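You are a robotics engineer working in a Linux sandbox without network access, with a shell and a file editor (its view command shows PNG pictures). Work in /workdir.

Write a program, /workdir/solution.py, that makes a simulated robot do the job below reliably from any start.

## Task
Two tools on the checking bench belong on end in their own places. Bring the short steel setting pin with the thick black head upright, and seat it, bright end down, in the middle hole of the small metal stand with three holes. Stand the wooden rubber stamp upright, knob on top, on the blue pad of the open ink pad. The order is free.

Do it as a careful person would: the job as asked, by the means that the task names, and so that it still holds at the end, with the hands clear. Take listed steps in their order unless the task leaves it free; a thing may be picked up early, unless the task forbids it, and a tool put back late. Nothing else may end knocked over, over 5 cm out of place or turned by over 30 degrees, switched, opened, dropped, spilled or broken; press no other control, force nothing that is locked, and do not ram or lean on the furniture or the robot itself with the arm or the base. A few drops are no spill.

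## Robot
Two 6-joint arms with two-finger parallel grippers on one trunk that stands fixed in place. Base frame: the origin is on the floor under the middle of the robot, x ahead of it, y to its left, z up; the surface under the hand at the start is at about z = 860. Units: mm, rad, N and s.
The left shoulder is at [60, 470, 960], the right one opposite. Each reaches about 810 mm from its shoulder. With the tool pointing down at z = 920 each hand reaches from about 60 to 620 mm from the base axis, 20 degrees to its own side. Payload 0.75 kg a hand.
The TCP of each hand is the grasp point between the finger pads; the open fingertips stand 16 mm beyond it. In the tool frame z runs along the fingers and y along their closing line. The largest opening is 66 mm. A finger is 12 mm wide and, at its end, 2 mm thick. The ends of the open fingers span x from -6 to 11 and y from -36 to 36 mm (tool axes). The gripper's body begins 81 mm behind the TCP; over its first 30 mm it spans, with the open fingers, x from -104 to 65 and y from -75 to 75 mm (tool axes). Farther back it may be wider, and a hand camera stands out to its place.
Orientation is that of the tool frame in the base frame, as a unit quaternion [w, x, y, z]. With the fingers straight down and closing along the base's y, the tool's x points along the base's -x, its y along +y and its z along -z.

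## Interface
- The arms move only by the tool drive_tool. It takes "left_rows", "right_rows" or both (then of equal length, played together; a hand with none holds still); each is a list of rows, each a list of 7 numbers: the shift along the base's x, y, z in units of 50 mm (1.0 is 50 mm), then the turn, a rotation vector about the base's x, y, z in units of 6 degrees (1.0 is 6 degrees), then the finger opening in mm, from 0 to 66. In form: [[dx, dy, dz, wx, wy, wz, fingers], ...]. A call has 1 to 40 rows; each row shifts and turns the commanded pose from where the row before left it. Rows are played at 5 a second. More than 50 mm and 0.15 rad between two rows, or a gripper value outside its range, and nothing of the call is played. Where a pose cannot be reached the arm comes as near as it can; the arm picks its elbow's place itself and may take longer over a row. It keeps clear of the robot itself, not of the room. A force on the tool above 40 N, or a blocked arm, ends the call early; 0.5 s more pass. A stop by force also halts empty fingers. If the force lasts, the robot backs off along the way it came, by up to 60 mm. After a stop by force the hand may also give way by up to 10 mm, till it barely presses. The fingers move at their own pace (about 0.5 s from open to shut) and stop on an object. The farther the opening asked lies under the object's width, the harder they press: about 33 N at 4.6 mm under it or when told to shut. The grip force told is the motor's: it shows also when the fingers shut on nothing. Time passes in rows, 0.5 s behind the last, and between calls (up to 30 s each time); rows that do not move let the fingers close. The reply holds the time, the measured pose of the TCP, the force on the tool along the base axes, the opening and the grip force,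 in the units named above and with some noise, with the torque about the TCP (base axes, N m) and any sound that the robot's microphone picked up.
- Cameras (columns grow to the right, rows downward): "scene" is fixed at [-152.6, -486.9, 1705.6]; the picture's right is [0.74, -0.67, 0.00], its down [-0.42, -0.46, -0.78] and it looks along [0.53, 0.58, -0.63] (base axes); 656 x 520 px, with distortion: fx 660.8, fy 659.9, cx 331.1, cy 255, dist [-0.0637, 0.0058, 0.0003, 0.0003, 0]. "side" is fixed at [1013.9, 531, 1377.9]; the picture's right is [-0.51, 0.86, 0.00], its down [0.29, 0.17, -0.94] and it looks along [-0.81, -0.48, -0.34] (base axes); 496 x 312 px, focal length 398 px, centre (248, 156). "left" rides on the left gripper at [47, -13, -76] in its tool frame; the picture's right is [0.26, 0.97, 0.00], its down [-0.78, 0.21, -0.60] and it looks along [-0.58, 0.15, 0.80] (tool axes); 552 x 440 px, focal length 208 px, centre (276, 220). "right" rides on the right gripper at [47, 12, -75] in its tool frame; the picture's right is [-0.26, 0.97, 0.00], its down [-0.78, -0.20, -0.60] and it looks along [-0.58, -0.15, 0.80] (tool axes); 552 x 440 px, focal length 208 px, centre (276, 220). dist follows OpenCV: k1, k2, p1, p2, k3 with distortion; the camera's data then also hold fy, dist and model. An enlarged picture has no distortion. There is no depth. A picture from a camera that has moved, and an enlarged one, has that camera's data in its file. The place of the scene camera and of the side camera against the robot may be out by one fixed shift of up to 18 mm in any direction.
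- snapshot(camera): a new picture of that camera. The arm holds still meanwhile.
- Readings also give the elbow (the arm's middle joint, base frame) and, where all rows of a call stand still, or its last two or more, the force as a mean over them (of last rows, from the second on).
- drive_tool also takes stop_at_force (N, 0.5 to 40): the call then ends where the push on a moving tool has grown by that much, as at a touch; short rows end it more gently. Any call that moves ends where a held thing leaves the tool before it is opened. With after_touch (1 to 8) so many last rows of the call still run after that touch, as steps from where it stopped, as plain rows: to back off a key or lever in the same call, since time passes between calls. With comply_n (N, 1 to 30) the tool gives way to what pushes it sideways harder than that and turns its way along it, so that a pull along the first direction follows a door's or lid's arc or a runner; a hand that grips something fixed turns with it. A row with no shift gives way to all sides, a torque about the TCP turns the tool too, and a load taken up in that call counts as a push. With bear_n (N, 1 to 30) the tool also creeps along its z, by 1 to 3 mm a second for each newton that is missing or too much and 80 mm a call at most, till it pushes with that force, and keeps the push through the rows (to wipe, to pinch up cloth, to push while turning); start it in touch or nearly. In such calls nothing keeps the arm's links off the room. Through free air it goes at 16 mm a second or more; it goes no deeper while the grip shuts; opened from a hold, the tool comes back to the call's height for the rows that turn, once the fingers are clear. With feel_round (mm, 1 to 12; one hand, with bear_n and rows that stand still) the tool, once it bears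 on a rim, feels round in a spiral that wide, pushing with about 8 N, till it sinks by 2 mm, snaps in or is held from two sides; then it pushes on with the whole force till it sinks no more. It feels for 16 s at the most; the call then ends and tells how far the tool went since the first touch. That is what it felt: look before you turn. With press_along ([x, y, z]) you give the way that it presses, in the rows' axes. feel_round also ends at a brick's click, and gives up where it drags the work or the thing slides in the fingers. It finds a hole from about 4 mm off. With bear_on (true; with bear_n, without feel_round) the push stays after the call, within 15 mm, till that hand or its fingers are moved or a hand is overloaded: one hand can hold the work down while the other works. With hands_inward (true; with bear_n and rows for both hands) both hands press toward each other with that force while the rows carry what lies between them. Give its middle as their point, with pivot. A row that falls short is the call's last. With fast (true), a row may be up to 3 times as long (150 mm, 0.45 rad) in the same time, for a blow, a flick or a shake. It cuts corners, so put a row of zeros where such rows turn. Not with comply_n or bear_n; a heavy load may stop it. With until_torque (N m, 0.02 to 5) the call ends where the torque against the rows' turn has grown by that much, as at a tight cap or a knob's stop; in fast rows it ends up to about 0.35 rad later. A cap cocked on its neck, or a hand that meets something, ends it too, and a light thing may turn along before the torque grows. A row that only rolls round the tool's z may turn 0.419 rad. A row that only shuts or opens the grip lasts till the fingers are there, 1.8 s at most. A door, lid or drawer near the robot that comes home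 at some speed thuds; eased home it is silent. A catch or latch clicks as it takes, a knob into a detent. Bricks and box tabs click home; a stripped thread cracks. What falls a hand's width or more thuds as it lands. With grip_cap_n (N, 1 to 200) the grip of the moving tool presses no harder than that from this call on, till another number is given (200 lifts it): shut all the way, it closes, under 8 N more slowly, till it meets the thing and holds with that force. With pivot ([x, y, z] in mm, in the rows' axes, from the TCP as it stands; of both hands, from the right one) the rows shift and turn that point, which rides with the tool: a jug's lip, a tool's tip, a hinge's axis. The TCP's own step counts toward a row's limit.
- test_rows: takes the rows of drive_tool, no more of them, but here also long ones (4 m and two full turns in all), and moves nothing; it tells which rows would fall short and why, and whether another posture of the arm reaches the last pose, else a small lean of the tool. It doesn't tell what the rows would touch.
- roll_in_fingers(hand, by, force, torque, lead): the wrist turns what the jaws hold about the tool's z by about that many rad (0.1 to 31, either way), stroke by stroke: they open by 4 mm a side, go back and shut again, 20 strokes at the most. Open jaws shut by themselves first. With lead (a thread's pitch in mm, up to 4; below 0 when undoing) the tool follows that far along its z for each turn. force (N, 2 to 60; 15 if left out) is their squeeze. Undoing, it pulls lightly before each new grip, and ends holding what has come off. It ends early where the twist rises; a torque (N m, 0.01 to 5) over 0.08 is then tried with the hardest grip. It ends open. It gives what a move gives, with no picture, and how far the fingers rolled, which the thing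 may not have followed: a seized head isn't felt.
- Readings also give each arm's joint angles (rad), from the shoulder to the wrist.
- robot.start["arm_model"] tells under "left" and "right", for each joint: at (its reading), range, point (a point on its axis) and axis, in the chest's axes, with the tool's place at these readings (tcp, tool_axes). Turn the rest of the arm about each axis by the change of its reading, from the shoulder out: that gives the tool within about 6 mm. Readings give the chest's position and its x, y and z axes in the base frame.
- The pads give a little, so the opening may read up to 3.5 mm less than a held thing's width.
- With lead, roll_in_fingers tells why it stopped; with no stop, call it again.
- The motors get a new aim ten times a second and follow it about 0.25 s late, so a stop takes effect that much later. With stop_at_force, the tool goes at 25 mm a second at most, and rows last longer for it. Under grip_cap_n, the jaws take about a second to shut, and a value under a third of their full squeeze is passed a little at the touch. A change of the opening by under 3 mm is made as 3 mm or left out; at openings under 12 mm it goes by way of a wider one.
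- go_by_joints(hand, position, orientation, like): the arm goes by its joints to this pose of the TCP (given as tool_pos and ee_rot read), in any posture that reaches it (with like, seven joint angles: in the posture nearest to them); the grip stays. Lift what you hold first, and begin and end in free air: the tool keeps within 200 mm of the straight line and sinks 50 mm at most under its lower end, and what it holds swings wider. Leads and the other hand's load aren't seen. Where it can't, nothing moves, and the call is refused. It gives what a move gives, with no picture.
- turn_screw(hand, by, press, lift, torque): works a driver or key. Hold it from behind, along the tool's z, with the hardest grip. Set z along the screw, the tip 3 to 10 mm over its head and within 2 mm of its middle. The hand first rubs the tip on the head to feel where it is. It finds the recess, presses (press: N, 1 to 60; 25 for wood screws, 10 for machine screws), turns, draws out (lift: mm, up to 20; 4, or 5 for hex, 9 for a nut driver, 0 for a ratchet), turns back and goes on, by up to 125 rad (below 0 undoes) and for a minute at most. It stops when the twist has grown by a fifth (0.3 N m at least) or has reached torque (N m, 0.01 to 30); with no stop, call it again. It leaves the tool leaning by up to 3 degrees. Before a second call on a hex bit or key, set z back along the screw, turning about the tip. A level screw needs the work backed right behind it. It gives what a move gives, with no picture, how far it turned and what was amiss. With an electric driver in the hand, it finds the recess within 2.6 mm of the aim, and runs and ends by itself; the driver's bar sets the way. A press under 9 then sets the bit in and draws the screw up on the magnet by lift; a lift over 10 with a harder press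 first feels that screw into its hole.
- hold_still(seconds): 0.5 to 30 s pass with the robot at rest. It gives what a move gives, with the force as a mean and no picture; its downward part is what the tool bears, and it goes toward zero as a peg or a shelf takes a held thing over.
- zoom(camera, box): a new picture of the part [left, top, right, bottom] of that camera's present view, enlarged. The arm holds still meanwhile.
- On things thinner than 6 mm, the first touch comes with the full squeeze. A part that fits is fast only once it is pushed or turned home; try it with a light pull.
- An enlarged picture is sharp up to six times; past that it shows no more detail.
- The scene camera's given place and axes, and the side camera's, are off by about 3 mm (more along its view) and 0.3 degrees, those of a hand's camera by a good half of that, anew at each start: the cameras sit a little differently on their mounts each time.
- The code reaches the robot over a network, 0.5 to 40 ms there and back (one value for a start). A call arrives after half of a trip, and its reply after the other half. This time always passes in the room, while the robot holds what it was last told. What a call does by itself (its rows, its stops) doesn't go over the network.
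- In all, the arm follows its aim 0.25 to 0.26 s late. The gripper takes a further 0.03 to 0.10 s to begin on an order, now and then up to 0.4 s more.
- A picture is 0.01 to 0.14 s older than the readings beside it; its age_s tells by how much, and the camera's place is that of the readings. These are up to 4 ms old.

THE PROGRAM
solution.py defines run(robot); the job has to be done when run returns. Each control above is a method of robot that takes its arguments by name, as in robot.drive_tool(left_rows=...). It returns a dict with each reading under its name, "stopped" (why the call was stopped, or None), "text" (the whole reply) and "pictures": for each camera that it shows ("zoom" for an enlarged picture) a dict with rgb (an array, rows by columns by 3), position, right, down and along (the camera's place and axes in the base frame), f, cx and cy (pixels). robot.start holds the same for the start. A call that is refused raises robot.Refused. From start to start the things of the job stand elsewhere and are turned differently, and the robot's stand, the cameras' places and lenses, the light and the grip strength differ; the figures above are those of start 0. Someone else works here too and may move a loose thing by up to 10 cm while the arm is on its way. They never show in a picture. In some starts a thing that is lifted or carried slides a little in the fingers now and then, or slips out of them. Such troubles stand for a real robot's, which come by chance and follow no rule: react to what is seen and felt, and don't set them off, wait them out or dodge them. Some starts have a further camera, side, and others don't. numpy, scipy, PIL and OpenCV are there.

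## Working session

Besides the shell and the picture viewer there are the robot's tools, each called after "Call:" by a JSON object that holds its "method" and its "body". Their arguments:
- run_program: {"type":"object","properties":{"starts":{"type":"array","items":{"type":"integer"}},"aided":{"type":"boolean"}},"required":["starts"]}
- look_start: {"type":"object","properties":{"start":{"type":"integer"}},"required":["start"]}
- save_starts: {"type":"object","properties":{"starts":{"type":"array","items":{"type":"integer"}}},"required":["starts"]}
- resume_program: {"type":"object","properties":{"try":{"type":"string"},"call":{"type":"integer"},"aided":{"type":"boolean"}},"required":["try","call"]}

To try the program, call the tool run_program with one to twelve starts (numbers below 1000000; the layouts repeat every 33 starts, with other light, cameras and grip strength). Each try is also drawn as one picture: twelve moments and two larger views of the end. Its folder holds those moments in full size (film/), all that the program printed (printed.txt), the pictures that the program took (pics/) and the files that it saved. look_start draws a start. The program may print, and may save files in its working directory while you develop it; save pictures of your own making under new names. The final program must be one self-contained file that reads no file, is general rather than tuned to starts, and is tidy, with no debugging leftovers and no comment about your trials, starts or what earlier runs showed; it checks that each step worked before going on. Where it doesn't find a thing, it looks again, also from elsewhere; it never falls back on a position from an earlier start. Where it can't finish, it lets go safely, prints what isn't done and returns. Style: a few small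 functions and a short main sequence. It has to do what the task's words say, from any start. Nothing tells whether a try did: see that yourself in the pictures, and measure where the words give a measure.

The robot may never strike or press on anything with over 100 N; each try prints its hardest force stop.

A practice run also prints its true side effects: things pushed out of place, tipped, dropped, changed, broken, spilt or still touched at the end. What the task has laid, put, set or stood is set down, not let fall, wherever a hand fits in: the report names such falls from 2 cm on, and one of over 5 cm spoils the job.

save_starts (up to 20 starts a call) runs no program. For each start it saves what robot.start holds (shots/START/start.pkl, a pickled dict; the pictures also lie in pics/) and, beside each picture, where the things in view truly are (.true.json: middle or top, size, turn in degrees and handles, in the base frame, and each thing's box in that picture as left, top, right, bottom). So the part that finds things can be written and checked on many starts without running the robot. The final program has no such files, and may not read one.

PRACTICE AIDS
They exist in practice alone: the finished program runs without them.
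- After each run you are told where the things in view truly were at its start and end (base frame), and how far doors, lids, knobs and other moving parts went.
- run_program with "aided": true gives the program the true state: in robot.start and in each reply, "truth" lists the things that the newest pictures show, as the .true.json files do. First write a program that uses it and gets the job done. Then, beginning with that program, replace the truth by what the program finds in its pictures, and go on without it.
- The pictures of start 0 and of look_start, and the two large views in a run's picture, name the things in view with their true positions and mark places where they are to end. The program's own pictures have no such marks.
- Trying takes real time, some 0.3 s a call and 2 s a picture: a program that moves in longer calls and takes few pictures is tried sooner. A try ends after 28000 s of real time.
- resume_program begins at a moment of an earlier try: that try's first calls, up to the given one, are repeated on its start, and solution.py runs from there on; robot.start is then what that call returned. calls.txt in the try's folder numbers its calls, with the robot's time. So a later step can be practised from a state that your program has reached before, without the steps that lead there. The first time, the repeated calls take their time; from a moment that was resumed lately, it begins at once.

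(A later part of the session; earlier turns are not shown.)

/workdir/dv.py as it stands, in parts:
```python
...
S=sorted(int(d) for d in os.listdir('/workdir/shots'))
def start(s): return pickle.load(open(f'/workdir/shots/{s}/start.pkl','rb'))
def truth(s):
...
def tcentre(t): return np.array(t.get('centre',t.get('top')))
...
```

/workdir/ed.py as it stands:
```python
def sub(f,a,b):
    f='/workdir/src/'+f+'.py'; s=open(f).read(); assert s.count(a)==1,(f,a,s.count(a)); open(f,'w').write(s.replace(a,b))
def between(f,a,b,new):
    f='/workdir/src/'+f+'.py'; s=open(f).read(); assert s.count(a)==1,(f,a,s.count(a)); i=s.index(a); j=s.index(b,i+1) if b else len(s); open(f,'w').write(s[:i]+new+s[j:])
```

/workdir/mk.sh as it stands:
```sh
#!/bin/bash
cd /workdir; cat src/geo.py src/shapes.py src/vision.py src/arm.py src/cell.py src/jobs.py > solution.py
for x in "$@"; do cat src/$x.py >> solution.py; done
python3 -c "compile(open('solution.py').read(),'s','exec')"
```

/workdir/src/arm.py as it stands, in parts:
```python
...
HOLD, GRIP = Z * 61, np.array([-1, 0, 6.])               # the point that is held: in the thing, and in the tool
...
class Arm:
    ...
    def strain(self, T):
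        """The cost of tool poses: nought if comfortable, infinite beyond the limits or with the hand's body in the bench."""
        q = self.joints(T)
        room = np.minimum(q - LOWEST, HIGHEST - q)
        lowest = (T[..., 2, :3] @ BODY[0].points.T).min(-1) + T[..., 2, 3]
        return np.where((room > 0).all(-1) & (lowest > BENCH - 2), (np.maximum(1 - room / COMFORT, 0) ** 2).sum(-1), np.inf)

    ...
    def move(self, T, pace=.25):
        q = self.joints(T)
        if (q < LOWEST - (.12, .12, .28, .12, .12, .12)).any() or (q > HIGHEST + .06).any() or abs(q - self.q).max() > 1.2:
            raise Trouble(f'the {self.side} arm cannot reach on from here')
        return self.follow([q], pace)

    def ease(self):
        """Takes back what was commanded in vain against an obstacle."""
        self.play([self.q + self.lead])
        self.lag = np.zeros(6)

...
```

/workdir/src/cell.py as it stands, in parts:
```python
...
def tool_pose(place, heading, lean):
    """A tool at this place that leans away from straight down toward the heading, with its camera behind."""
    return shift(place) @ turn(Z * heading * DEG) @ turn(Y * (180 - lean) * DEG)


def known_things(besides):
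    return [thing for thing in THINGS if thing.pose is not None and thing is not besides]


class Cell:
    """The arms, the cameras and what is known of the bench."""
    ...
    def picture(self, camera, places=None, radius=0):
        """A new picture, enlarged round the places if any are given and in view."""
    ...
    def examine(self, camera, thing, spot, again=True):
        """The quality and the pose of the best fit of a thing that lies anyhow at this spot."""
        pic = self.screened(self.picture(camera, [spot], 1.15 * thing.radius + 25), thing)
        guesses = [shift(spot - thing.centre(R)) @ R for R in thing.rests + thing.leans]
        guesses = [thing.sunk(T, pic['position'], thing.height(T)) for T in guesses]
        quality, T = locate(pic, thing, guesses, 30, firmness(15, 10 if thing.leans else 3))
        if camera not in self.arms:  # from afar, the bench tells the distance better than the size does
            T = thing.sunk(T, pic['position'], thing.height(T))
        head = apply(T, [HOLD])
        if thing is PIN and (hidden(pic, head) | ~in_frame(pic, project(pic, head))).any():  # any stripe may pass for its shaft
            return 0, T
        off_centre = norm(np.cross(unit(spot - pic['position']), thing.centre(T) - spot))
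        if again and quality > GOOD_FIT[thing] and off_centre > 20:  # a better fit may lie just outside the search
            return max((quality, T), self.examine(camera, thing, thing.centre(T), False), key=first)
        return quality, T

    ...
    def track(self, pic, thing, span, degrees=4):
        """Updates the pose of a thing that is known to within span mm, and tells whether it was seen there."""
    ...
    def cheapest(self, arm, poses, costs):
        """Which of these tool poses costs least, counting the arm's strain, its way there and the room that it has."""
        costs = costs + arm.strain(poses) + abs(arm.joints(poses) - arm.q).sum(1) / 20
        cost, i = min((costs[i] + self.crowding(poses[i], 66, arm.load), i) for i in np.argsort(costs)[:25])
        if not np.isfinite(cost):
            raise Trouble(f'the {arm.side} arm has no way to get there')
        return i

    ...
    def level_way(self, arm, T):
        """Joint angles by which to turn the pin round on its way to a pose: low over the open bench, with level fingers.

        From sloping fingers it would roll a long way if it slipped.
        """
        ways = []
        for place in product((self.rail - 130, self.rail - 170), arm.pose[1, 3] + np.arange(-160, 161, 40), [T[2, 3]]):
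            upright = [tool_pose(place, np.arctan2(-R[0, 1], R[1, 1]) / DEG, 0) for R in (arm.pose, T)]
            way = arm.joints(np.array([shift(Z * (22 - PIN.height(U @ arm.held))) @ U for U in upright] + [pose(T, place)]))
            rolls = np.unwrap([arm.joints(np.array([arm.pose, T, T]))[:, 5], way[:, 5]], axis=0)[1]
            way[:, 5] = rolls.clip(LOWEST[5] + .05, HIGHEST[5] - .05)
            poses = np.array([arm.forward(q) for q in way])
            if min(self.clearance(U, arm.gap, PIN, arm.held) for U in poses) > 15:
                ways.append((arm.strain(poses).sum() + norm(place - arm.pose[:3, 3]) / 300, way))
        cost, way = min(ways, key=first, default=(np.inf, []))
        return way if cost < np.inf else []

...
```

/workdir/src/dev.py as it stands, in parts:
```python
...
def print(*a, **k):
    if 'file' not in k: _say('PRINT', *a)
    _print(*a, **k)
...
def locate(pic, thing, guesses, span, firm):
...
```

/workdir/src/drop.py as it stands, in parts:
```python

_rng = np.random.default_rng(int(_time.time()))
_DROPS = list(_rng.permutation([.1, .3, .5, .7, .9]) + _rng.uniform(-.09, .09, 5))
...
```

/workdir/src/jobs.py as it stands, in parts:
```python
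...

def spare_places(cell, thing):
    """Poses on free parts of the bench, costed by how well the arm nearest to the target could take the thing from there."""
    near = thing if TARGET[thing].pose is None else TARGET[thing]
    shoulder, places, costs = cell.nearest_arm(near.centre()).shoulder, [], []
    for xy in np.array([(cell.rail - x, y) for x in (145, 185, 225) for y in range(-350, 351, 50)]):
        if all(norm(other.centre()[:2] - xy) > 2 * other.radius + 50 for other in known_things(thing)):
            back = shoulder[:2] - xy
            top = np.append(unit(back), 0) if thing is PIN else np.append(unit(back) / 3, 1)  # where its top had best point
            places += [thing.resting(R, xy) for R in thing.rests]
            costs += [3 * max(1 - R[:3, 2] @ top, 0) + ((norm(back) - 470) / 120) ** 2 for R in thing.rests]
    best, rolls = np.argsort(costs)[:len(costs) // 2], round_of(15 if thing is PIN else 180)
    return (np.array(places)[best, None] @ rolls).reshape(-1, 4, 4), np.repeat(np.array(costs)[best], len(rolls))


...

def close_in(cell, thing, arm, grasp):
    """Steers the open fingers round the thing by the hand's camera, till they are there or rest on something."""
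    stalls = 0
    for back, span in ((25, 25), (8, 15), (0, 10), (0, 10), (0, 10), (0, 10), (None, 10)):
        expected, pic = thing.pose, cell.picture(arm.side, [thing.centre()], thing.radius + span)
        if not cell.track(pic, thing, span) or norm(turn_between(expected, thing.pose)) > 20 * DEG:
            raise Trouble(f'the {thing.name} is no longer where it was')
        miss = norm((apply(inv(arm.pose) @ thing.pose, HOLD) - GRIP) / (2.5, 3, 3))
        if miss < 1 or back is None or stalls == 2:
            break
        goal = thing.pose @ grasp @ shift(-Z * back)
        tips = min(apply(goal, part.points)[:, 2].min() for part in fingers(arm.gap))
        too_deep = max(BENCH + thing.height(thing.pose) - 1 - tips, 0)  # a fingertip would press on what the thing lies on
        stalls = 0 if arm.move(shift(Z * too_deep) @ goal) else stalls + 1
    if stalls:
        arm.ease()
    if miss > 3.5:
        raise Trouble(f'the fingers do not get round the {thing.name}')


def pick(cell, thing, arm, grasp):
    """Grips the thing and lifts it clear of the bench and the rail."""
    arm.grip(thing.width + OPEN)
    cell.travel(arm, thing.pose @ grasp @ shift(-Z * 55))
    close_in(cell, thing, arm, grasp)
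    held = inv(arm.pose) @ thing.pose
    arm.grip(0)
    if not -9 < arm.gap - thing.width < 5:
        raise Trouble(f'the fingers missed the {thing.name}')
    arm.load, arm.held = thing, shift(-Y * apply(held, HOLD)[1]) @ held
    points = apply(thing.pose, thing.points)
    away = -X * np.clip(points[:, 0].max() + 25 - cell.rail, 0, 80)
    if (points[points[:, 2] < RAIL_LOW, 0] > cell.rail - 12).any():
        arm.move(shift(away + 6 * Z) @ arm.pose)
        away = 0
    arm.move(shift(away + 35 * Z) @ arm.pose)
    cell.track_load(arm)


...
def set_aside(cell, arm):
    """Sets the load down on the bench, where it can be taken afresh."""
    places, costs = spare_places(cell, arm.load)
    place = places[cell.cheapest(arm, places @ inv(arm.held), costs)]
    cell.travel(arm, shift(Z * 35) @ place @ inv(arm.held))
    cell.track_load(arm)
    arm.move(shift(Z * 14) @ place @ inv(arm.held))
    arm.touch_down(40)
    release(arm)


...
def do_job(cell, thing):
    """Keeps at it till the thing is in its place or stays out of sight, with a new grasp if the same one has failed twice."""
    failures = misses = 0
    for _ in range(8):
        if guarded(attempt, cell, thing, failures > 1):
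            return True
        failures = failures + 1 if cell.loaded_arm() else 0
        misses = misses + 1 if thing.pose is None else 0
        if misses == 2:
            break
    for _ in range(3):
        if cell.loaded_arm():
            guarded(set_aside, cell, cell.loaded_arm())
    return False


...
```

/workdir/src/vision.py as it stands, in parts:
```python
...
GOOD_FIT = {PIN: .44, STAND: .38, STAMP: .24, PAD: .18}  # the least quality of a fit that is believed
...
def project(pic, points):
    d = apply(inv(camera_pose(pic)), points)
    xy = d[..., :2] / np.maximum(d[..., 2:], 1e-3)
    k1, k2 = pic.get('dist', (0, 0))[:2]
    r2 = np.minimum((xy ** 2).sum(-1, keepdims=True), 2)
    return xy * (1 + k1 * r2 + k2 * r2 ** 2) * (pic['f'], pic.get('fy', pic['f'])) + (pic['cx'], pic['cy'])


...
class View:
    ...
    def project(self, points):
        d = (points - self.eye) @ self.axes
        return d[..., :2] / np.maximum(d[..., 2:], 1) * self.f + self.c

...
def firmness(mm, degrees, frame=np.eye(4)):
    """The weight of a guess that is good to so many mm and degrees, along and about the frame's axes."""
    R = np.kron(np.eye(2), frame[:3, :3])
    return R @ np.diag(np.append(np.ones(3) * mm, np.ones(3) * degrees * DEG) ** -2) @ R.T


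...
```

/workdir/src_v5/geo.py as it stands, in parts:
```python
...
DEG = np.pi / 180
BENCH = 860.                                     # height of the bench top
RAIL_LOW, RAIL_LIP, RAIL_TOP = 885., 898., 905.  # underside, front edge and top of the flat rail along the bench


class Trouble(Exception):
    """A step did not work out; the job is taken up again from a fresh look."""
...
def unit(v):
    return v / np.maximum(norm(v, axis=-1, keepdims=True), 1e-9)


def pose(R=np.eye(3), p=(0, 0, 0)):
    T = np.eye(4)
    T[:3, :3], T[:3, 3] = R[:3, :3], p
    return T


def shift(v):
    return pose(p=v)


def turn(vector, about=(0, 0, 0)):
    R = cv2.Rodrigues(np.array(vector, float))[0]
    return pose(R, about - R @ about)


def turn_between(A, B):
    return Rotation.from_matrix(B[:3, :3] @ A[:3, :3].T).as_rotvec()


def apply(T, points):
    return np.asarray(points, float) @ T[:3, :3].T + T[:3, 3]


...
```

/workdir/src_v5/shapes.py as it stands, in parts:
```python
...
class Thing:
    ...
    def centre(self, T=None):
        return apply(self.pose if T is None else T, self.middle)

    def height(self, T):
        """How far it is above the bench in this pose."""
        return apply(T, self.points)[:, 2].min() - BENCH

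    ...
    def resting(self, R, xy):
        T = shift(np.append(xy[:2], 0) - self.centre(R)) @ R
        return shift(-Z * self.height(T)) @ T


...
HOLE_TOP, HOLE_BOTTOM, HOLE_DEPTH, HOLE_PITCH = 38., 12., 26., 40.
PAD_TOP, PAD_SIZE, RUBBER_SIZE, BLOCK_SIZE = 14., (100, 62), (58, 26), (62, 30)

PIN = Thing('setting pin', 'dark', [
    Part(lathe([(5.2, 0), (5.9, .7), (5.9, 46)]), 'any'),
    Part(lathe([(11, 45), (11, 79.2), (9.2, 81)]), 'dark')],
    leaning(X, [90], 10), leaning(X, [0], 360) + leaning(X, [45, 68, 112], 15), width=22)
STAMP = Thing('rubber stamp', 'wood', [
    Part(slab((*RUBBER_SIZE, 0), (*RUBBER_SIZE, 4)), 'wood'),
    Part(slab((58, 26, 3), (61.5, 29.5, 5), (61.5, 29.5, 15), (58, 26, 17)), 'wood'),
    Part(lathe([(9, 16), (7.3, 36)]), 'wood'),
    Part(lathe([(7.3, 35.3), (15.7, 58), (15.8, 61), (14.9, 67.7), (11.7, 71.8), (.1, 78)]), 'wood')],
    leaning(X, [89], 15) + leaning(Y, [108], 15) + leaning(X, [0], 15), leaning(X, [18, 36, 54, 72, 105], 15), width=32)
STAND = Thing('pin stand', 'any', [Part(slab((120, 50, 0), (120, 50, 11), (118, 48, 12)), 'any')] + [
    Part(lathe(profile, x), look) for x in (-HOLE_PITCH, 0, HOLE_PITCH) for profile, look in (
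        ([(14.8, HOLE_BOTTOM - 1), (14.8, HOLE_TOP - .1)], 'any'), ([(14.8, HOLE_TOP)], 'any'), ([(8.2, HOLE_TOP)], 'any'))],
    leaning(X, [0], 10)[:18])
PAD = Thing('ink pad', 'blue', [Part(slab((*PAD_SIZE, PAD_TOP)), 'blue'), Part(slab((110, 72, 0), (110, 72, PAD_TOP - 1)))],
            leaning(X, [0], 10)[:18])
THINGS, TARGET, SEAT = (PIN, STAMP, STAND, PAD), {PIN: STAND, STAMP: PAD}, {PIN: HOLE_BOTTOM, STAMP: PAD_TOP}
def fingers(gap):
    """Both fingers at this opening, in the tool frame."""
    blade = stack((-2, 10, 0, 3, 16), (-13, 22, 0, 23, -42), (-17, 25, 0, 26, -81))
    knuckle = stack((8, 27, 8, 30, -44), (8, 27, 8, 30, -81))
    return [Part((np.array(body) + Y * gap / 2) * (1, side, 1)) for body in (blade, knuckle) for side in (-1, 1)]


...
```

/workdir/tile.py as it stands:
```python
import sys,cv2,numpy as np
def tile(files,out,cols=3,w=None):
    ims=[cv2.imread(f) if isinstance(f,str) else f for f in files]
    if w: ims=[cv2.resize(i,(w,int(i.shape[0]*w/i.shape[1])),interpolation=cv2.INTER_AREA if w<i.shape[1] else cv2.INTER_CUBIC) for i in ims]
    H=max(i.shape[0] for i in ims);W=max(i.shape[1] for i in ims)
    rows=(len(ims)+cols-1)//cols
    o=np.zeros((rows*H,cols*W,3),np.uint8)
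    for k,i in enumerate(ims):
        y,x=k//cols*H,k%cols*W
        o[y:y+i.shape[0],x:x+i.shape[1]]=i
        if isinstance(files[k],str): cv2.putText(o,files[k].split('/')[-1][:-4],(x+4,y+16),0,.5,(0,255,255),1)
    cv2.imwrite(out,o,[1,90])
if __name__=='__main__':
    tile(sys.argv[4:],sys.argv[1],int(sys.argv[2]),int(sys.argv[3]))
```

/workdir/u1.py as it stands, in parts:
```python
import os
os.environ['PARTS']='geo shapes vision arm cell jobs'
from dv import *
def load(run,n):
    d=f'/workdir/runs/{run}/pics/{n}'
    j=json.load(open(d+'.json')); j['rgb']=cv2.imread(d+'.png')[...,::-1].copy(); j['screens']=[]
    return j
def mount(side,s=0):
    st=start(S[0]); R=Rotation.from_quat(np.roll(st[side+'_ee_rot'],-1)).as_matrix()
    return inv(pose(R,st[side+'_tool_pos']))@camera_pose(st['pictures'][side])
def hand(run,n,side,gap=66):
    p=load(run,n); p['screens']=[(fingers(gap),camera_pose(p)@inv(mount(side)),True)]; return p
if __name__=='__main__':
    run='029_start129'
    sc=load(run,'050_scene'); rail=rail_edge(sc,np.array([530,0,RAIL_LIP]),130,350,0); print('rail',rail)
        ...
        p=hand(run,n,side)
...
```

```bash
cd /workdir; export OMP_NUM_THREADS=1; python3 - <<'E'
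from ed import *
between('jobs','def close_in(','def pick(','''def close_in(cell, thing, arm, grasp):
    """Steers the open fingers round the thing by the hand's camera, till they are there or rest on something."""
    shortfall = 0
    for back, span in ((25, 25), (8, 15), (0, 10), (0, 10), (0, 10), (0, 10), (None, 10)):
        expected, pic = thing.pose, cell.picture(arm.side, [thing.centre()], thing.radius + span)
        if not cell.track(pic, thing, span) or norm(turn_between(expected, thing.pose)) > 20 * DEG:
            raise Trouble(f'the {thing.name} is no longer where it was')
        miss = apply(inv(arm.pose) @ thing.pose, HOLD) - GRIP
        if norm(miss / (2.5, 3, 3)) < 1 or back is None or shortfall > 7:
            break
        goal = thing.pose @ grasp @ shift(-Z * back)
        tips = min(apply(goal, part.points)[:, 2].min() for part in fingers(arm.gap))
        goal[2, 3] += max(BENCH + thing.height(thing.pose) - 1 - tips, 0)  # no fingertip below what the thing lies on
        arm.move(goal)
        shortfall += 0 if back else norm(arm.pose[:3, 3] - goal[:3, 3])
    if shortfall > 7:
        arm.ease()
    if (abs(miss) > (9, 10, 14)).any():
        raise Trouble(f'the fingers do not get round the {thing.name}')


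''')
sub('jobs','''def spare_places(cell, thing):
    """Poses on free parts of the bench, costed by how well the arm nearest to the target could take the thing from there."""
    near = thing if TARGET[thing].pose is None else TARGET[thing]
''','''def spare_places(cell, thing, tilt=0):
    """Poses on free parts of the bench, costed by how well the arm nearest to the target could take the thing from there.

    With a tilt, a lying thing has its top raised by so many degrees.
    """
    near = thing if TARGET[thing].pose is None else TARGET[thing]
''')
sub('jobs','''            places += [thing.resting(R, xy) for R in thing.rests]
            costs += [3 * max(1 - R[:3, 2] @ top, 0) + ((norm(back) - 470) / 120) ** 2 for R in thing.rests]
''','''            places += [thing.resting(turn(np.cross(R[:3, 2], Z) * tilt * DEG) @ R, xy) for R in thing.rests]
            costs += [3 * max(1 - R[:3, 2] @ top, 0) + ((norm(back) - 470) / 120) ** 2 + tilt / 4 for R in thing.rests]
''')
sub('jobs','''    """Sets the load down on the bench, where it can be taken afresh."""
    places, costs = spare_places(cell, arm.load)
''','''    """Sets the load down on the bench, where it can be taken afresh; foot first, if the hand keeps it from lying flat."""
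    places, costs = map(np.concatenate, zip(*[spare_places(cell, arm.load, tilt) for tilt in (0, 20, 40)]))
''')
sub('jobs','for _ in range(8):','for _ in range(12):')
sub('cell','''        if camera not in self.arms:  # from afar''','''        if thing is PIN and abs(T[2, 2]) > .12:  # from the side, a flat pin looks much like one that is propped up
            flat = locate(pic, thing, guesses[:len(thing.rests)], 30, firmness(15, (4, 4, 10)))
            if flat[0] > max(quality - .1, GOOD_FIT[thing]):
                quality, T = flat
        if camera not in self.arms:  # from afar''')
E
cat > u13.py <<'E'
from u1 import *
import time
class R: start=start(S[0])
c=Cell(R); c.rail=513
for t in THINGS: t.pose=None
STAND.pose=STAND.resting(turn(Z*np.pi/2),np.array([430,-170.])); PAD.pose=PAD.resting(np.eye(4),np.array([343,241.]))
STAMP.pose=STAMP.resting(np.eye(4),np.array([492,120.])); PIN.pose=PIN.resting(PIN.rests[0],np.array([400,0.]))
for thing in (PIN,STAMP):
  for side in ('left','right'):
    arm=c.arms[side]; res=[]
    for slant in (-105,-75,-45,-20,0,15,30,38,45,50,55,75,90,120):
      for head in ((0,) if thing is PIN else (0,45,90)):
        grasp=tool_pose(HOLD,head,slant)@shift(-GRIP); arm.load=thing; arm.held=inv(grasp)
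        t0=time.time()
        places,costs=map(np.concatenate, zip(*[spare_places(c, arm.load, tilt) for tilt in (0, 20, 40)]))
        try:
            i=c.cheapest(arm,places@inv(arm.held),costs); P=places[i]
            res.append('%d/%d:t%.0f'%(slant,head,np.arccos(P[2,2])/DEG))
        except Trouble: res.append('%d/%d:NONE'%(slant,head))
    print(thing.name,side,' '.join(res),'%.1fs'%(time.time()-t0)); arm.load=None
E
python3 u13.py
```

```text
setting pin left -105/0:t90 -75/0:t90 -45/0:t90 -20/0:t70 0/0:t50 15/0:t50 30/0:t70 38/0:t70 45/0:t70 50/0:t90 55/0:t90 75/0:t90 90/0:t90 120/0:t90 0.3s
setting pin right -105/0:t90 -75/0:t90 -45/0:t90 -20/0:t70 0/0:t50 15/0:t50 30/0:t70 38/0:t70 45/0:t70 50/0:t90 55/0:t90 75/0:t90 90/0:t90 120/0:t90 0.2s
rubber stamp left -105/0:NONE -105/45:NONE -105/90:NONE -75/0:NONE -75/45:NONE -75/90:NONE -45/0:NONE -45/45:NONE -45/90:NONE -20/0:NONE -20/45:NONE -20/90:NONE 0/0:NONE 0/45:NONE 0/90:NONE 15/0:NONE 15/45:NONE 15/90:NONE 30/0:NONE 30/45:NONE 30/90:NONE 38/0:NONE 38/45:NONE 38/90:NONE 45/0:NONE 45/45:NONE 45/90:NONE 50/0:NONE 50/45:NONE 50/90:NONE 55/0:NONE 55/45:NONE 55/90:NONE 75/0:NONE 75/45:NONE 75/90:NONE 90/0:NONE 90/45:NONE 90/90:NONE 120/0:NONE 120/45:NONE 120/90:NONE 0.1s
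rubber stamp right -105/0:t108 -105/45:t89 -105/90:t89 -75/0:t108 -75/45:t69 -75/90:t89 -45/0:t0 -45/45:t0 -45/90:t0 -20/0:t0 -20/45:t0 -20/90:t0 0/0:t0 0/45:t0 0/90:t0 15/0:t0 15/45:t0 15/90:t0 30/0:t0 30/45:t0 30/90:t0 38/0:t0 38/45:t0 38/90:t0 45/0:t0 45/45:t0 45/90:t0 50/0:t0 50/45:t0 50/90:t0 55/0:t0 55/45:t0 55/90:t0 75/0:t0 75/45:t0 75/90:t0 90/0:t108 90/45:t69 90/90:t89 120/0:t108 120/45:t89 120/90:t89 0.1s
```

```bash
cd /workdir; export OMP_NUM_THREADS=1; cat dv.py | head -40; python3 - <<'E'
import json,glob
f=sorted(glob.glob('/workdir/shots/*/pics/*scene.true.json'))
print(len(f)); j=json.load(open(f[0])); 
for t in (j if isinstance(j,list) else j.get('things',j))[:6]: print({k:v for k,v in t.items() if k!='box'})
E
```

```text
import pickle,json,os,sys,time
src=''.join(open(f'/workdir/src/{n}.py').read() for n in os.environ.get('PARTS','geo shapes vision').split())
exec(src)
from tile import tile
np.set_printoptions(suppress=True,precision=2,linewidth=160)
S=sorted(int(d) for d in os.listdir('/workdir/shots'))
def start(s): return pickle.load(open(f'/workdir/shots/{s}/start.pkl','rb'))
def truth(s):
    out={}
    for c in ('scene','side','left','right'):
        f=f'/workdir/shots/{s}/pics/000_{c}.true.json'
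        if os.path.exists(f):
            for t in json.load(open(f))['things']:
                if t['name']=='ink pad' and 'top' not in t: out['padbox']=t
                else: out[t['name']]=t
    if 'pin stand' not in out: out['pin stand']={'centre':list(np.array(out['setting pin']['centre'])+(-54,-151,8)),'yaw':-90}
    return out
def tcentre(t): return np.array(t.get('centre',t.get('top')))
def overlay(pic,thing,T,text='',r=None,size=330):
    c=thing.centre(T); r=r or thing.radius*1.35
    v=View(pic,c,r,size/2/r)
    u,w=np.meshgrid(*[np.arange(-v.c,v.c+1.)]*2)
    uv=(project(pic,v.eye+np.dstack([u,w,np.full_like(u,v.f)])@v.axes.T)-.5).astype(np.float32)
    im=cv2.remap(np.ascontiguousarray(pic['rgb'][...,::-1]),uv,None,cv2.INTER_LINEAR)
    im=(255*(im/255.)**.75).astype(np.uint8)
    P,n,l,seen=v.outline(thing,T,5)
    for (a,b),s in zip(v.project(P),seen):
        if abs(a)+abs(b)<5000: cv2.circle(im,(int(a*16),int(b*16)),12,(0,0,255) if s else (255,128,0),-1,cv2.LINE_AA,4)
    cv2.putText(im,text,(3,14),0,.45,(0,255,255),1)
    return im
27
{'name': 'setting pin', 'centre': [484.0, -69.0, 871.0], 'size': [22.0, 22.0, 81.0], 'yaw': -89.0, 'tilt': 90, 'foot_top_z': [858.0, 884.0]}
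{'name': 'middle pin stand hole', 'top': [430.0, -220.0, 872.0], 'size': [15.0, 15.0], 'yaw': -90.0}
{'name': 'rubber stamp', 'centre': [492.0, 70.0, 897.0], 'size': [62.0, 32.0, 78.0], 'yaw': -90.0, 'tilt': 43, 'foot_top_z': [858.0, 937.0], 'handles': [[507.0, 70.0, 913.0]]}
{'name': 'ink pad', 'top': [382.0, 286.0, 874.0], 'size': [96.0, 58.0], 'yaw': 51.0}
{'name': 'ink pad', 'centre': [354.0, 309.0, 868.0], 'size': [110.0, 144.0, 16.0], 'yaw': 51.0, 'tilt': 0, 'foot_top_z': [860.0, 876.0]}
{'name': 'left battery catch', 'centre': [650.0, -558.0, 1077.0], 'handles': [[650.0, -557.0, 1093.0]], 'moves': 'turns', 'axis': [-1.0, 0.0, 0.0], 'pivot': [650.0, -563.0, 1064.0], 'now': 0.0, 'shut_open': [0.0, 50.0]}
```

```bash
cd /workdir; export OMP_NUM_THREADS=1; cat > u14.py <<'E'
from u1 import *
class R: start=start(S[0])
c=Cell(R)
def setup(s):
    t=truth(s)
    for th in THINGS: th.pose=None
    st=tcentre(t['pin stand']); c.rail=st[0]+84
    STAND.pose=STAND.resting(turn(Z*np.pi/2),st); PAD.pose=PAD.resting(turn(Z*t['ink pad']['yaw']*DEG),tcentre(t['ink pad']))
    STAMP.pose=STAMP.resting(np.eye(4),tcentre(t['rubber stamp'])); PIN.pose=shift(Z*HOLE_BOTTOM)@STAND.pose
    return t
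if __name__=='__main__':
  for s in S:
    t=setup(s); res=[]
    for thing,slant in ((PIN,55),(STAMP,15)):
      for side in ('left','right'):
        arm=c.arms[side]; grasp=tool_pose(HOLD,0,slant)@shift(-GRIP); arm.load=thing; arm.held=inv(grasp)
        try:
            places,costs=map(np.concatenate, zip(*[spare_places(c, arm.load, tilt) for tilt in (0, 20, 40)]))
            i=c.cheapest(arm,places@inv(arm.held),costs); P=places[i]
            res.append('%s%s t%.0f c%.1f+%.1f'%(side[0],thing.centre(P)[:2].round().astype(int),np.arccos(P[2,2])/DEG,costs[i],arm.strain(P@inv(arm.held))))
        except Exception as e: res.append(side[0]+' NONE')
        arm.load=None
    print(s,STAND.centre()[:2].round(),PAD.centre()[:2].round(),' | '.join(res))
E
python3 u14.py
```

```text
0 [ 430. -220.] [382. 286.] l[289   0] t90 c0.7+0.0 | r[289 -50] t90 c0.4+0.1 | l[289  50] t0 c0.0+0.0 | r[289  50] t0 c0.0+0.0
2 [ 430. -220.] [434. 301.] l[289   0] t90 c0.7+0.0 | r[289 -50] t90 c0.4+0.1 | l[289  50] t0 c0.0+0.0 | r[289  50] t0 c0.0+0.0
3 [ 480. -220.] [376. 195.] l[339   0] t90 c0.8+0.1 | r[339 -50] t90 c0.4+0.1 | l[339   0] t0 c0.4+0.0 | r[339   0] t0 c0.4+0.0
4 [ 480. -220.] [311. 172.] l[339 -50] t90 c1.0+0.1 | r[339 -50] t90 c0.4+0.1 | l[419 350] t0 c0.6+0.0 | r[379   0] t0 c0.7+0.0
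6 [ 430. -220.] [292. 294.] l[289   0] t90 c0.7+0.0 | r[289 -50] t90 c0.4+0.1 | l[289  50] t0 c0.0+0.0 | r[289  50] t0 c0.0+0.0
8 [ 480. -220.] [467. 341.] l[339   0] t90 c0.8+0.1 | r[339 -50] t90 c0.4+0.1 | l[419 150] t0 c0.0+0.0 | r[339  50] t0 c0.1+0.0
9 [ 480. -220.] [526. 133.] l[339   0] t90 c0.8+0.1 | r[339 -50] t90 c0.4+0.1 | l[339 100] t0 c0.0+0.0 | r[339  50] t0 c0.1+0.0
10 [ 480. -220.] [391. 225.] l[339   0] t90 c0.8+0.1 | r[339 -50] t90 c0.4+0.1 | l[339  50] t0 c0.1+0.0 | r[339  50] t0 c0.1+0.0
11 [ 430. -220.] [278. 207.] l[289   0] t90 c0.7+0.0 | r[289 -50] t90 c0.4+0.1 | l[289   0] t0 c0.2+0.0 | r[289   0] t0 c0.2+0.0
12 [ 430. -270.] [332.  78.] l[ 289 -100] t90 c2.0+0.0 | r[ 289 -100] t90 c0.5+0.1 | l[369 300] t0 c1.0+0.0 | r[ 289 -100] t0 c1.4+0.0
13 [ 480. -220.] [458. 279.] l[339   0] t90 c0.8+0.1 | r[339 -50] t90 c0.4+0.1 | l[339 100] t0 c0.0+0.0 | r[339  50] t0 c0.1+0.0
14 [ 430. -220.] [453. 347.] l[289   0] t90 c0.7+0.0 | r[289 -50] t90 c0.4+0.1 | l[289  50] t0 c0.0+0.0 | r[289  50] t0 c0.0+0.0
15 [ 430. -270.] [490. 211.] l[289   0] t90 c0.7+0.0 | r[289 -50] t90 c0.4+0.1 | l[289  50] t0 c0.0+0.0 | r[289  50] t0 c0.0+0.0
16 [ 480. -170.] [395. 257.] l[339   0] t90 c0.8+0.1 | r[339   0] t90 c0.6+0.2 | l[339  50] t0 c0.1+0.0 | r[339  50] t0 c0.1+0.0
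17 [ 430. -270.] [345. 232.] l[289   0] t90 c0.7+0.0 | r[289 -50] t90 c0.4+0.1 | l[289  50] t0 c0.0+0.0 | r[289  50] t0 c0.0+0.0
18 [ 430. -170.] [343. 241.] l[289   0] t90 c0.7+0.0 | r[289   0] t90 c0.5+0.1 | l[289  50] t0 c0.0+0.0 | r[289  50] t0 c0.0+0.0
19 [ 430. -270.] [467. 172.] l[289   0] t90 c0.7+0.0 | r[289 -50] t90 c0.4+0.1 | l[289  50] t0 c0.0+0.0 | r[289  50] t0 c0.0+0.0
20 [ 430. -220.] [357. 184.] l[289   0] t90 c0.7+0.0 | r[289 -50] t90 c0.4+0.1 | l[289   0] t0 c0.2+0.0 | r[289   0] t0 c0.2+0.0
22 [ 480. -170.] [499. 388.] l[339   0] t90 c0.8+0.1 | r[339   0] t90 c0.6+0.2 | l[419 150] t0 c0.0+0.0 | r[339  50] t0 c0.1+0.0
23 [ 430. -220.] [421. 199.] l[289   0] t90 c0.7+0.0 | r[289 -50] t90 c0.4+0.1 | l[289  50] t0 c0.0+0.0 | r[289  50] t0 c0.0+0.0
25 [ 430. -220.] [423. 366.] l[289   0] t90 c0.7+0.0 | r[289 -50] t90 c0.4+0.1 | l[289  50] t0 c0.0+0.0 | r[289  50] t0 c0.0+0.0
26 [ 480. -270.] [458. 252.] l[339   0] t90 c0.8+0.1 | r[ 379 -100] t90 c0.4+0.1 | l[339 100] t0 c0.0+0.0 | r[339  50] t0 c0.1+0.0
27 [ 480. -220.] [425. 279.] l[339   0] t90 c0.8+0.1 | r[339 -50] t90 c0.4+0.1 | l[339 100] t0 c0.0+0.0 | r[339  50] t0 c0.1+0.0
28 [ 430. -220.] [316. 289.] l[289   0] t90 c0.7+0.0 | r[289 -50] t90 c0.4+0.1 | l[289  50] t0 c0.0+0.0 | r[289  50] t0 c0.0+0.0
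29 [ 480. -220.] [366. 170.] l[339 -50] t90 c1.0+0.1 | r[339 -50] t90 c0.4+0.1 | l[419 350] t0 c0.6+0.0 | r[339 -50] t0 c1.0+0.0
30 [ 430. -220.] [522. 168.] l[289   0] t90 c0.7+0.0 | r[289 -50] t90 c0.4+0.1 | l[289  50] t0 c0.0+0.0 | r[289  50] t0 c0.0+0.0
32 [ 430. -270.] [331. 297.] l[289   0] t90 c0.7+0.0 | r[289 -50] t90 c0.4+0.1 | l[289  50] t0 c0.0+0.0 | r[289  50] t0 c0.0+0.0
```

```bash
cd /workdir; export OMP_NUM_THREADS=1; cat > u15.py <<'E'
from u1 import *
ims=[]
for s in (0,3):
    p=start(s)['pictures']['scene']; x,y=np.meshgrid(np.arange(760,100,-1.),np.arange(500,-500,-1.),indexing='ij')
    uv=project(p,np.dstack([x,y,0*x+BENCH])).astype('float32'); im=cv2.remap(p['rgb'][...,::-1].copy(),uv,None,1)
    for v in range(150,760,50): cv2.line(im,(0,760-v),(30,760-v),(0,255,255)); cv2.putText(im,str(v),(32,765-v),0,.45,(0,255,255))
    ims.append(im)
cv2.imwrite('v/m.jpg',cv2.resize(np.hstack(ims),None,fx=.8,fy=.8))
E
python3 u15.py
```

```text
(no output)
```

View /workdir/v/m.jpg

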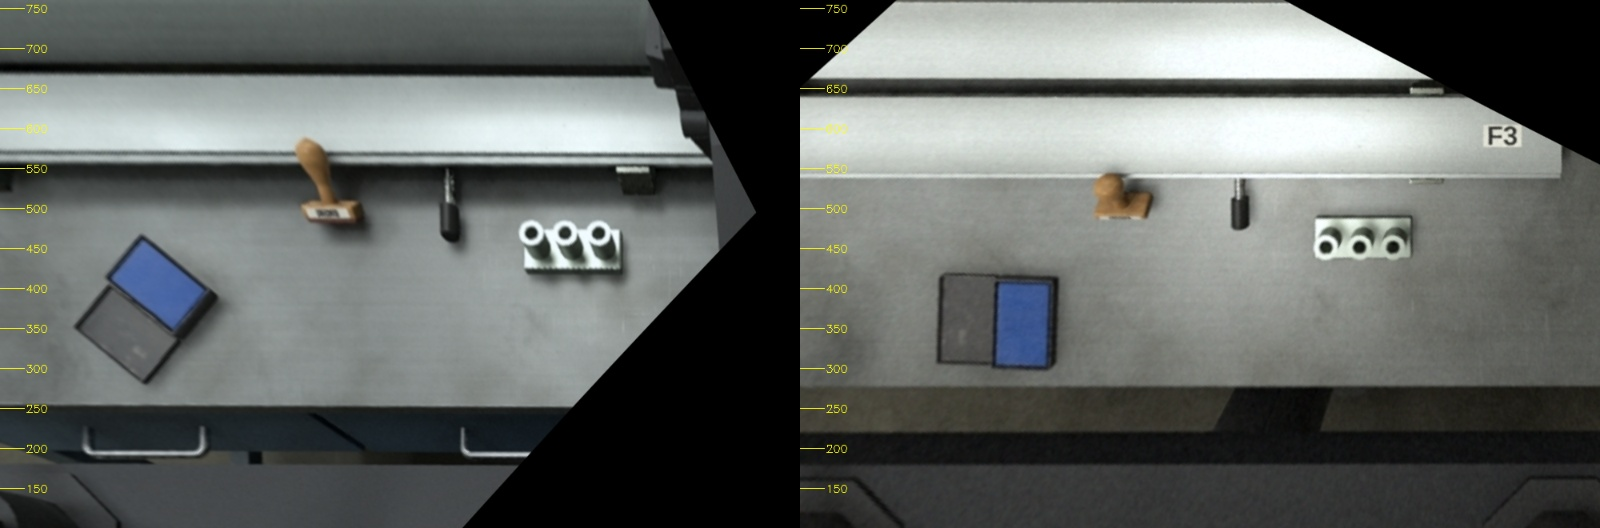

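```bash
cd /workdir; export OMP_NUM_THREADS=1; python3 - <<'E'
from ed import *
sub('geo','''and top of the flat rail along the bench
''','''and top of the flat rail along the bench
MID_BENCH = np.array([125, 160])                 # distances from the rail that are well clear of it and of the bench's edge
''')
sub('jobs','np.array([(cell.rail - x, y) for x in (145, 185, 225) for y in range(-350, 351, 50)])','np.array(list(product(cell.rail - MID_BENCH, range(-350, 351, 35))))')
sub('cell','product((self.rail - 130, self.rail - 170), ','product(self.rail - MID_BENCH, ')
E
python3 u14.py | cut -c1-150
```

```text
0 [ 430. -220.] [382. 286.] l[354   0] t90 c0.8+0.2 | r[354 -35] t90 c0.5+0.1 | l[354 105] t0 c0.0+0.0 | r[354  35] t0 c0.2+0.0
2 [ 430. -220.] [434. 301.] l[354   0] t90 c0.8+0.2 | r[354 -35] t90 c0.5+0.1 | l[354 105] t0 c0.0+0.0 | r[354  35] t0 c0.2+0.0
3 [ 480. -220.] [376. 195.] l[404   0] t90 c1.4+0.1 | r[404 -35] t90 c0.7+0.1 | l[404   0] t0 c0.9+0.0 | r[404   0] t0 c0.9+0.0
4 [ 480. -220.] [311. 172.] l[404   0] t90 c1.4+0.1 | r[404 -35] t90 c0.7+0.1 | l[439 315] t0 c0.3+0.0 | r[404   0] t0 c0.9+0.0
6 [ 430. -220.] [292. 294.] l[354   0] t90 c0.8+0.2 | r[354 -35] t90 c0.5+0.1 | l[354 105] t0 c0.0+0.0 | r[354  35] t0 c0.2+0.0
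8 [ 480. -220.] [467. 341.] l[404   0] t90 c1.4+0.1 | r[404 -35] t90 c0.7+0.1 | l[404 140] t0 c0.0+0.0 | r[404  35] t0 c0.5+0.3
9 [ 480. -220.] [526. 133.] l[404 280] t90 c8.8+0.0 | r NONE | l[439 315] t0 c0.3+0.0 | r[404 -35] t0 c1.4+0.0
10 [ 480. -220.] [391. 225.] l[404   0] t90 c1.4+0.1 | r[404 -35] t90 c0.7+0.1 | l[404  35] t0 c0.5+0.0 | r[404  35] t0 c0.5+0.3
11 [ 430. -220.] [278. 207.] l[354   0] t90 c0.8+0.2 | r[354 -35] t90 c0.5+0.1 | l[354  35] t0 c0.2+0.0 | r[354  35] t0 c0.2+0.0
12 [ 430. -270.] [332.  78.] l[354 280] t90 c7.8+0.0 | r NONE | l[389 280] t0 c0.6+0.0 | r NONE
13 [ 480. -220.] [458. 279.] l[404   0] t90 c1.4+0.1 | r[404 -35] t90 c0.7+0.1 | l[404  70] t0 c0.2+0.0 | r[404  35] t0 c0.5+0.3
14 [ 430. -220.] [453. 347.] l[354   0] t90 c0.8+0.2 | r[354 -35] t90 c0.5+0.1 | l[389 140] t0 c0.0+0.0 | r[354  35] t0 c0.2+0.0
15 [ 430. -270.] [490. 211.] l[354 -70] t90 c1.3+0.1 | r[354 -70] t90 c0.4+0.1 | l[354  70] t0 c0.0+0.0 | r[354  35] t0 c0.2+0.0
16 [ 480. -170.] [395. 257.] l[404   0] t90 c1.4+0.1 | r[404   0] t90 c1.0+0.2 | l[404  70] t0 c0.2+0.0 | r[404  35] t0 c0.5+0.3
17 [ 430. -270.] [345. 232.] l[354 -70] t90 c1.3+0.1 | r[354 -70] t90 c0.4+0.1 | l[354  35] t0 c0.2+0.0 | r[354  35] t0 c0.2+0.0
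18 [ 430. -170.] [343. 241.] l[354   0] t90 c0.8+0.2 | r[354   0] t90 c0.7+0.1 | l[354  35] t0 c0.2+0.0 | r[354  35] t0 c0.2+0.0
19 [ 430. -270.] [467. 172.] l[354 -70] t90 c1.3+0.1 | r[354 -70] t90 c0.4+0.1 | l[354   0] t0 c0.5+0.0 | r[354   0] t0 c0.5+0.0
20 [ 430. -220.] [357. 184.] l[354   0] t90 c0.8+0.2 | r[354 -35] t90 c0.5+0.1 | l[354   0] t0 c0.5+0.0 | r[354   0] t0 c0.5+0.0
22 [ 480. -170.] [499. 388.] l[404   0] t90 c1.4+0.1 | r[404   0] t90 c1.0+0.2 | l[404 140] t0 c0.0+0.0 | r[404  35] t0 c0.5+0.3
23 [ 430. -220.] [421. 199.] l[354   0] t90 c0.8+0.2 | r[354 -35] t90 c0.5+0.1 | l[354   0] t0 c0.5+0.0 | r[354   0] t0 c0.5+0.0
25 [ 430. -220.] [423. 366.] l[354   0] t90 c0.8+0.2 | r[354 -35] t90 c0.5+0.1 | l[389 140] t0 c0.0+0.0 | r[354  35] t0 c0.2+0.0
26 [ 480. -270.] [458. 252.] l[404 -70] t90 c1.7+0.0 | r[404 -70] t90 c0.6+0.0 | l[404  70] t0 c0.2+0.0 | r[404  35] t0 c0.5+0.3
27 [ 480. -220.] [425. 279.] l[404   0] t90 c1.4+0.1 | r[404 -35] t90 c0.7+0.1 | l[404  70] t0 c0.2+0.0 | r[404  35] t0 c0.5+0.3
28 [ 430. -220.] [316. 289.] l[354   0] t90 c0.8+0.2 | r[354 -35] t90 c0.5+0.1 | l[354 105] t0 c0.0+0.0 | r[354  35] t0 c0.2+0.0
29 [ 480. -220.] [366. 170.] l[404 -35] t90 c1.3+0.3 | r[404 -35] t90 c0.7+0.1 | l[439 350] t0 c0.4+0.0 | r[404 -35] t0 c1.4+0.0
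30 [ 430. -220.] [522. 168.] l[354   0] t90 c0.8+0.2 | r[354 -35] t90 c0.5+0.1 | l[354  70] t0 c0.0+0.0 | r[354  35] t0 c0.2+0.0
32 [ 430. -270.] [331. 297.] l[354 -70] t90 c1.3+0.1 | r[354 -70] t90 c0.4+0.1 | l[354 105] t0 c0.0+0.0 | r[354  35] t0 c0.2+0.0
```

```bash
cd /workdir; export OMP_NUM_THREADS=1; python3 - <<'E'
from ed import *
between('jobs','    for xy in np.array(list(product(cell.rail - MID_BENCH','    best, rolls','''    for xy in np.array(list(product(cell.rail - MID_BENCH, range(-350, 351, 35)))):
        gaps = [norm(other.centre()[:2] - xy) - other.radius - thing.radius - LID * (other is PAD) for other in known_things(thing)]
        back = shoulder[:2] - xy
        top = np.append(unit(back), 0) if thing is PIN else np.append(unit(back) / 3, 1)  # where its top had best point
        cost = ((norm(back) - 470) / 120) ** 2 + (2 - min([50, *gaps]) / 25) ** 2 + tilt / 4
        places += [thing.resting(turn(np.cross(R[:3, 2], Z) * tilt * DEG) @ R, xy) for R in thing.rests]
        costs += [cost + 3 * max(1 - R[:3, 2] @ top, 0) for R in thing.rests]
''')
sub('shapes','''(58, 26), (62, 30)
''','''(58, 26), (62, 30)
LID = 55  # how much further than the pad its open lid may reach
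''')
E
python3 u14.py | cut -c1-150 | awk 'NR<=4 || /^(9|12|29) /'; python3 u13.py | cut -c1-420
```

```text
0 [ 430. -220.] [382. 286.] l[354   0] t90 c0.8+0.2 | r[354 -70] t90 c0.4+0.1 | l[354  70] t0 c0.1+0.0 | r[354  35] t0 c0.2+0.0
2 [ 430. -220.] [434. 301.] l[354   0] t90 c0.8+0.2 | r[354 -70] t90 c0.4+0.1 | l[354  70] t0 c0.0+0.0 | r[354  35] t0 c0.2+0.0
3 [ 480. -220.] [376. 195.] l[404 -35] t90 c1.3+0.3 | r[404 -70] t90 c0.6+0.0 | l[404 -35] t0 c1.4+0.3 | r[404 -35] t0 c1.4+0.0
4 [ 480. -220.] [311. 172.] l[404 -35] t90 c1.3+0.3 | r[404 -70] t90 c0.6+0.0 | l[439 350] t0 c0.4+0.0 | r[404 -35] t0 c1.4+0.0
9 [ 480. -220.] [526. 133.] l[404 -35] t90 c1.3+0.3 | r[404 -70] t90 c0.6+0.0 | l[439 350] t0 c0.4+0.0 | r[404 -35] t0 c1.7+0.0
12 [ 430. -270.] [332.  78.] l[ 389 -105] t90 c2.6+0.2 | r[ 354 -140] t90 c0.6+0.1 | l[389 280] t0 c0.8+0.0 | r[ 354 -140] t0 c3.5+0.0
29 [ 480. -220.] [366. 170.] l[404 -35] t90 c1.3+0.3 | r[404 -70] t90 c0.6+0.0 | l[439 350] t0 c1.5+0.0 | r[404 -35] t0 c1.6+0.0
setting pin left -105/0:t90 -75/0:t90 -45/0:t90 -20/0:t70 0/0:t50 15/0:t50 30/0:t70 38/0:t70 45/0:t70 50/0:t90 55/0:t90 75/0:t90 90/0:t90 120/0:t90 0.8s
setting pin right -105/0:t90 -75/0:t90 -45/0:t90 -20/0:t70 0/0:t50 15/0:t50 30/0:t70 38/0:t70 45/0:t70 50/0:t90 55/0:t90 75/0:t90 90/0:t90 120/0:t90 0.8s
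rubber stamp left -105/0:t108 -105/45:NONE -105/90:t89 -75/0:t108 -75/45:NONE -75/90:t89 -45/0:t0 -45/45:t0 -45/90:t0 -20/0:t0 -20/45:t0 -20/90:t0 0/0:t0 0/45:t0 0/90:t0 15/0:t0 15/45:t0 15/90:t0 30/0:t0 30/45:t0 30/90:t0 38/0:t0 38/45:t0 38/90:t0 45/0:t0 45/45:t0 45/90:t0 50/0:t0 50/45:t0 50/90:t0 55/0:t0 55/45:t0 55/90:t0 75/0:t0 75/45:t0 75/90:t0 90/0:t108 90/45:NONE 90/90:t89 120/0:t108 120/45:NONE 120/90:t89 0.7
rubber stamp right -105/0:t108 -105/45:NONE -105/90:t89 -75/0:t108 -75/45:NONE -75/90:t89 -45/0:t0 -45/45:t0 -45/90:t0 -20/0:t0 -20/45:t0 -20/90:t0 0/0:t0 0/45:t0 0/90:t0 15/0:t0 15/45:t0 15/90:t0 30/0:t0 30/45:t0 30/90:t0 38/0:t0 38/45:t0 38/90:t0 45/0:t0 45/45:t0 45/90:t0 50/0:t0 50/45:t0 50/90:t0 55/0:t0 55/45:t0 55/90:t0 75/0:t0 75/45:t0 75/90:t0 90/0:t108 90/45:NONE 90/90:t89 120/0:t108 120/45:NONE 120/90:t89 1.
```

```bash
cd /workdir; sed -i 's/default_rng(int(_time.time()))/default_rng()/; s/> 420/> 520/' src/drop.py; ./mk.sh dev drop
```

```text
(no output)
```

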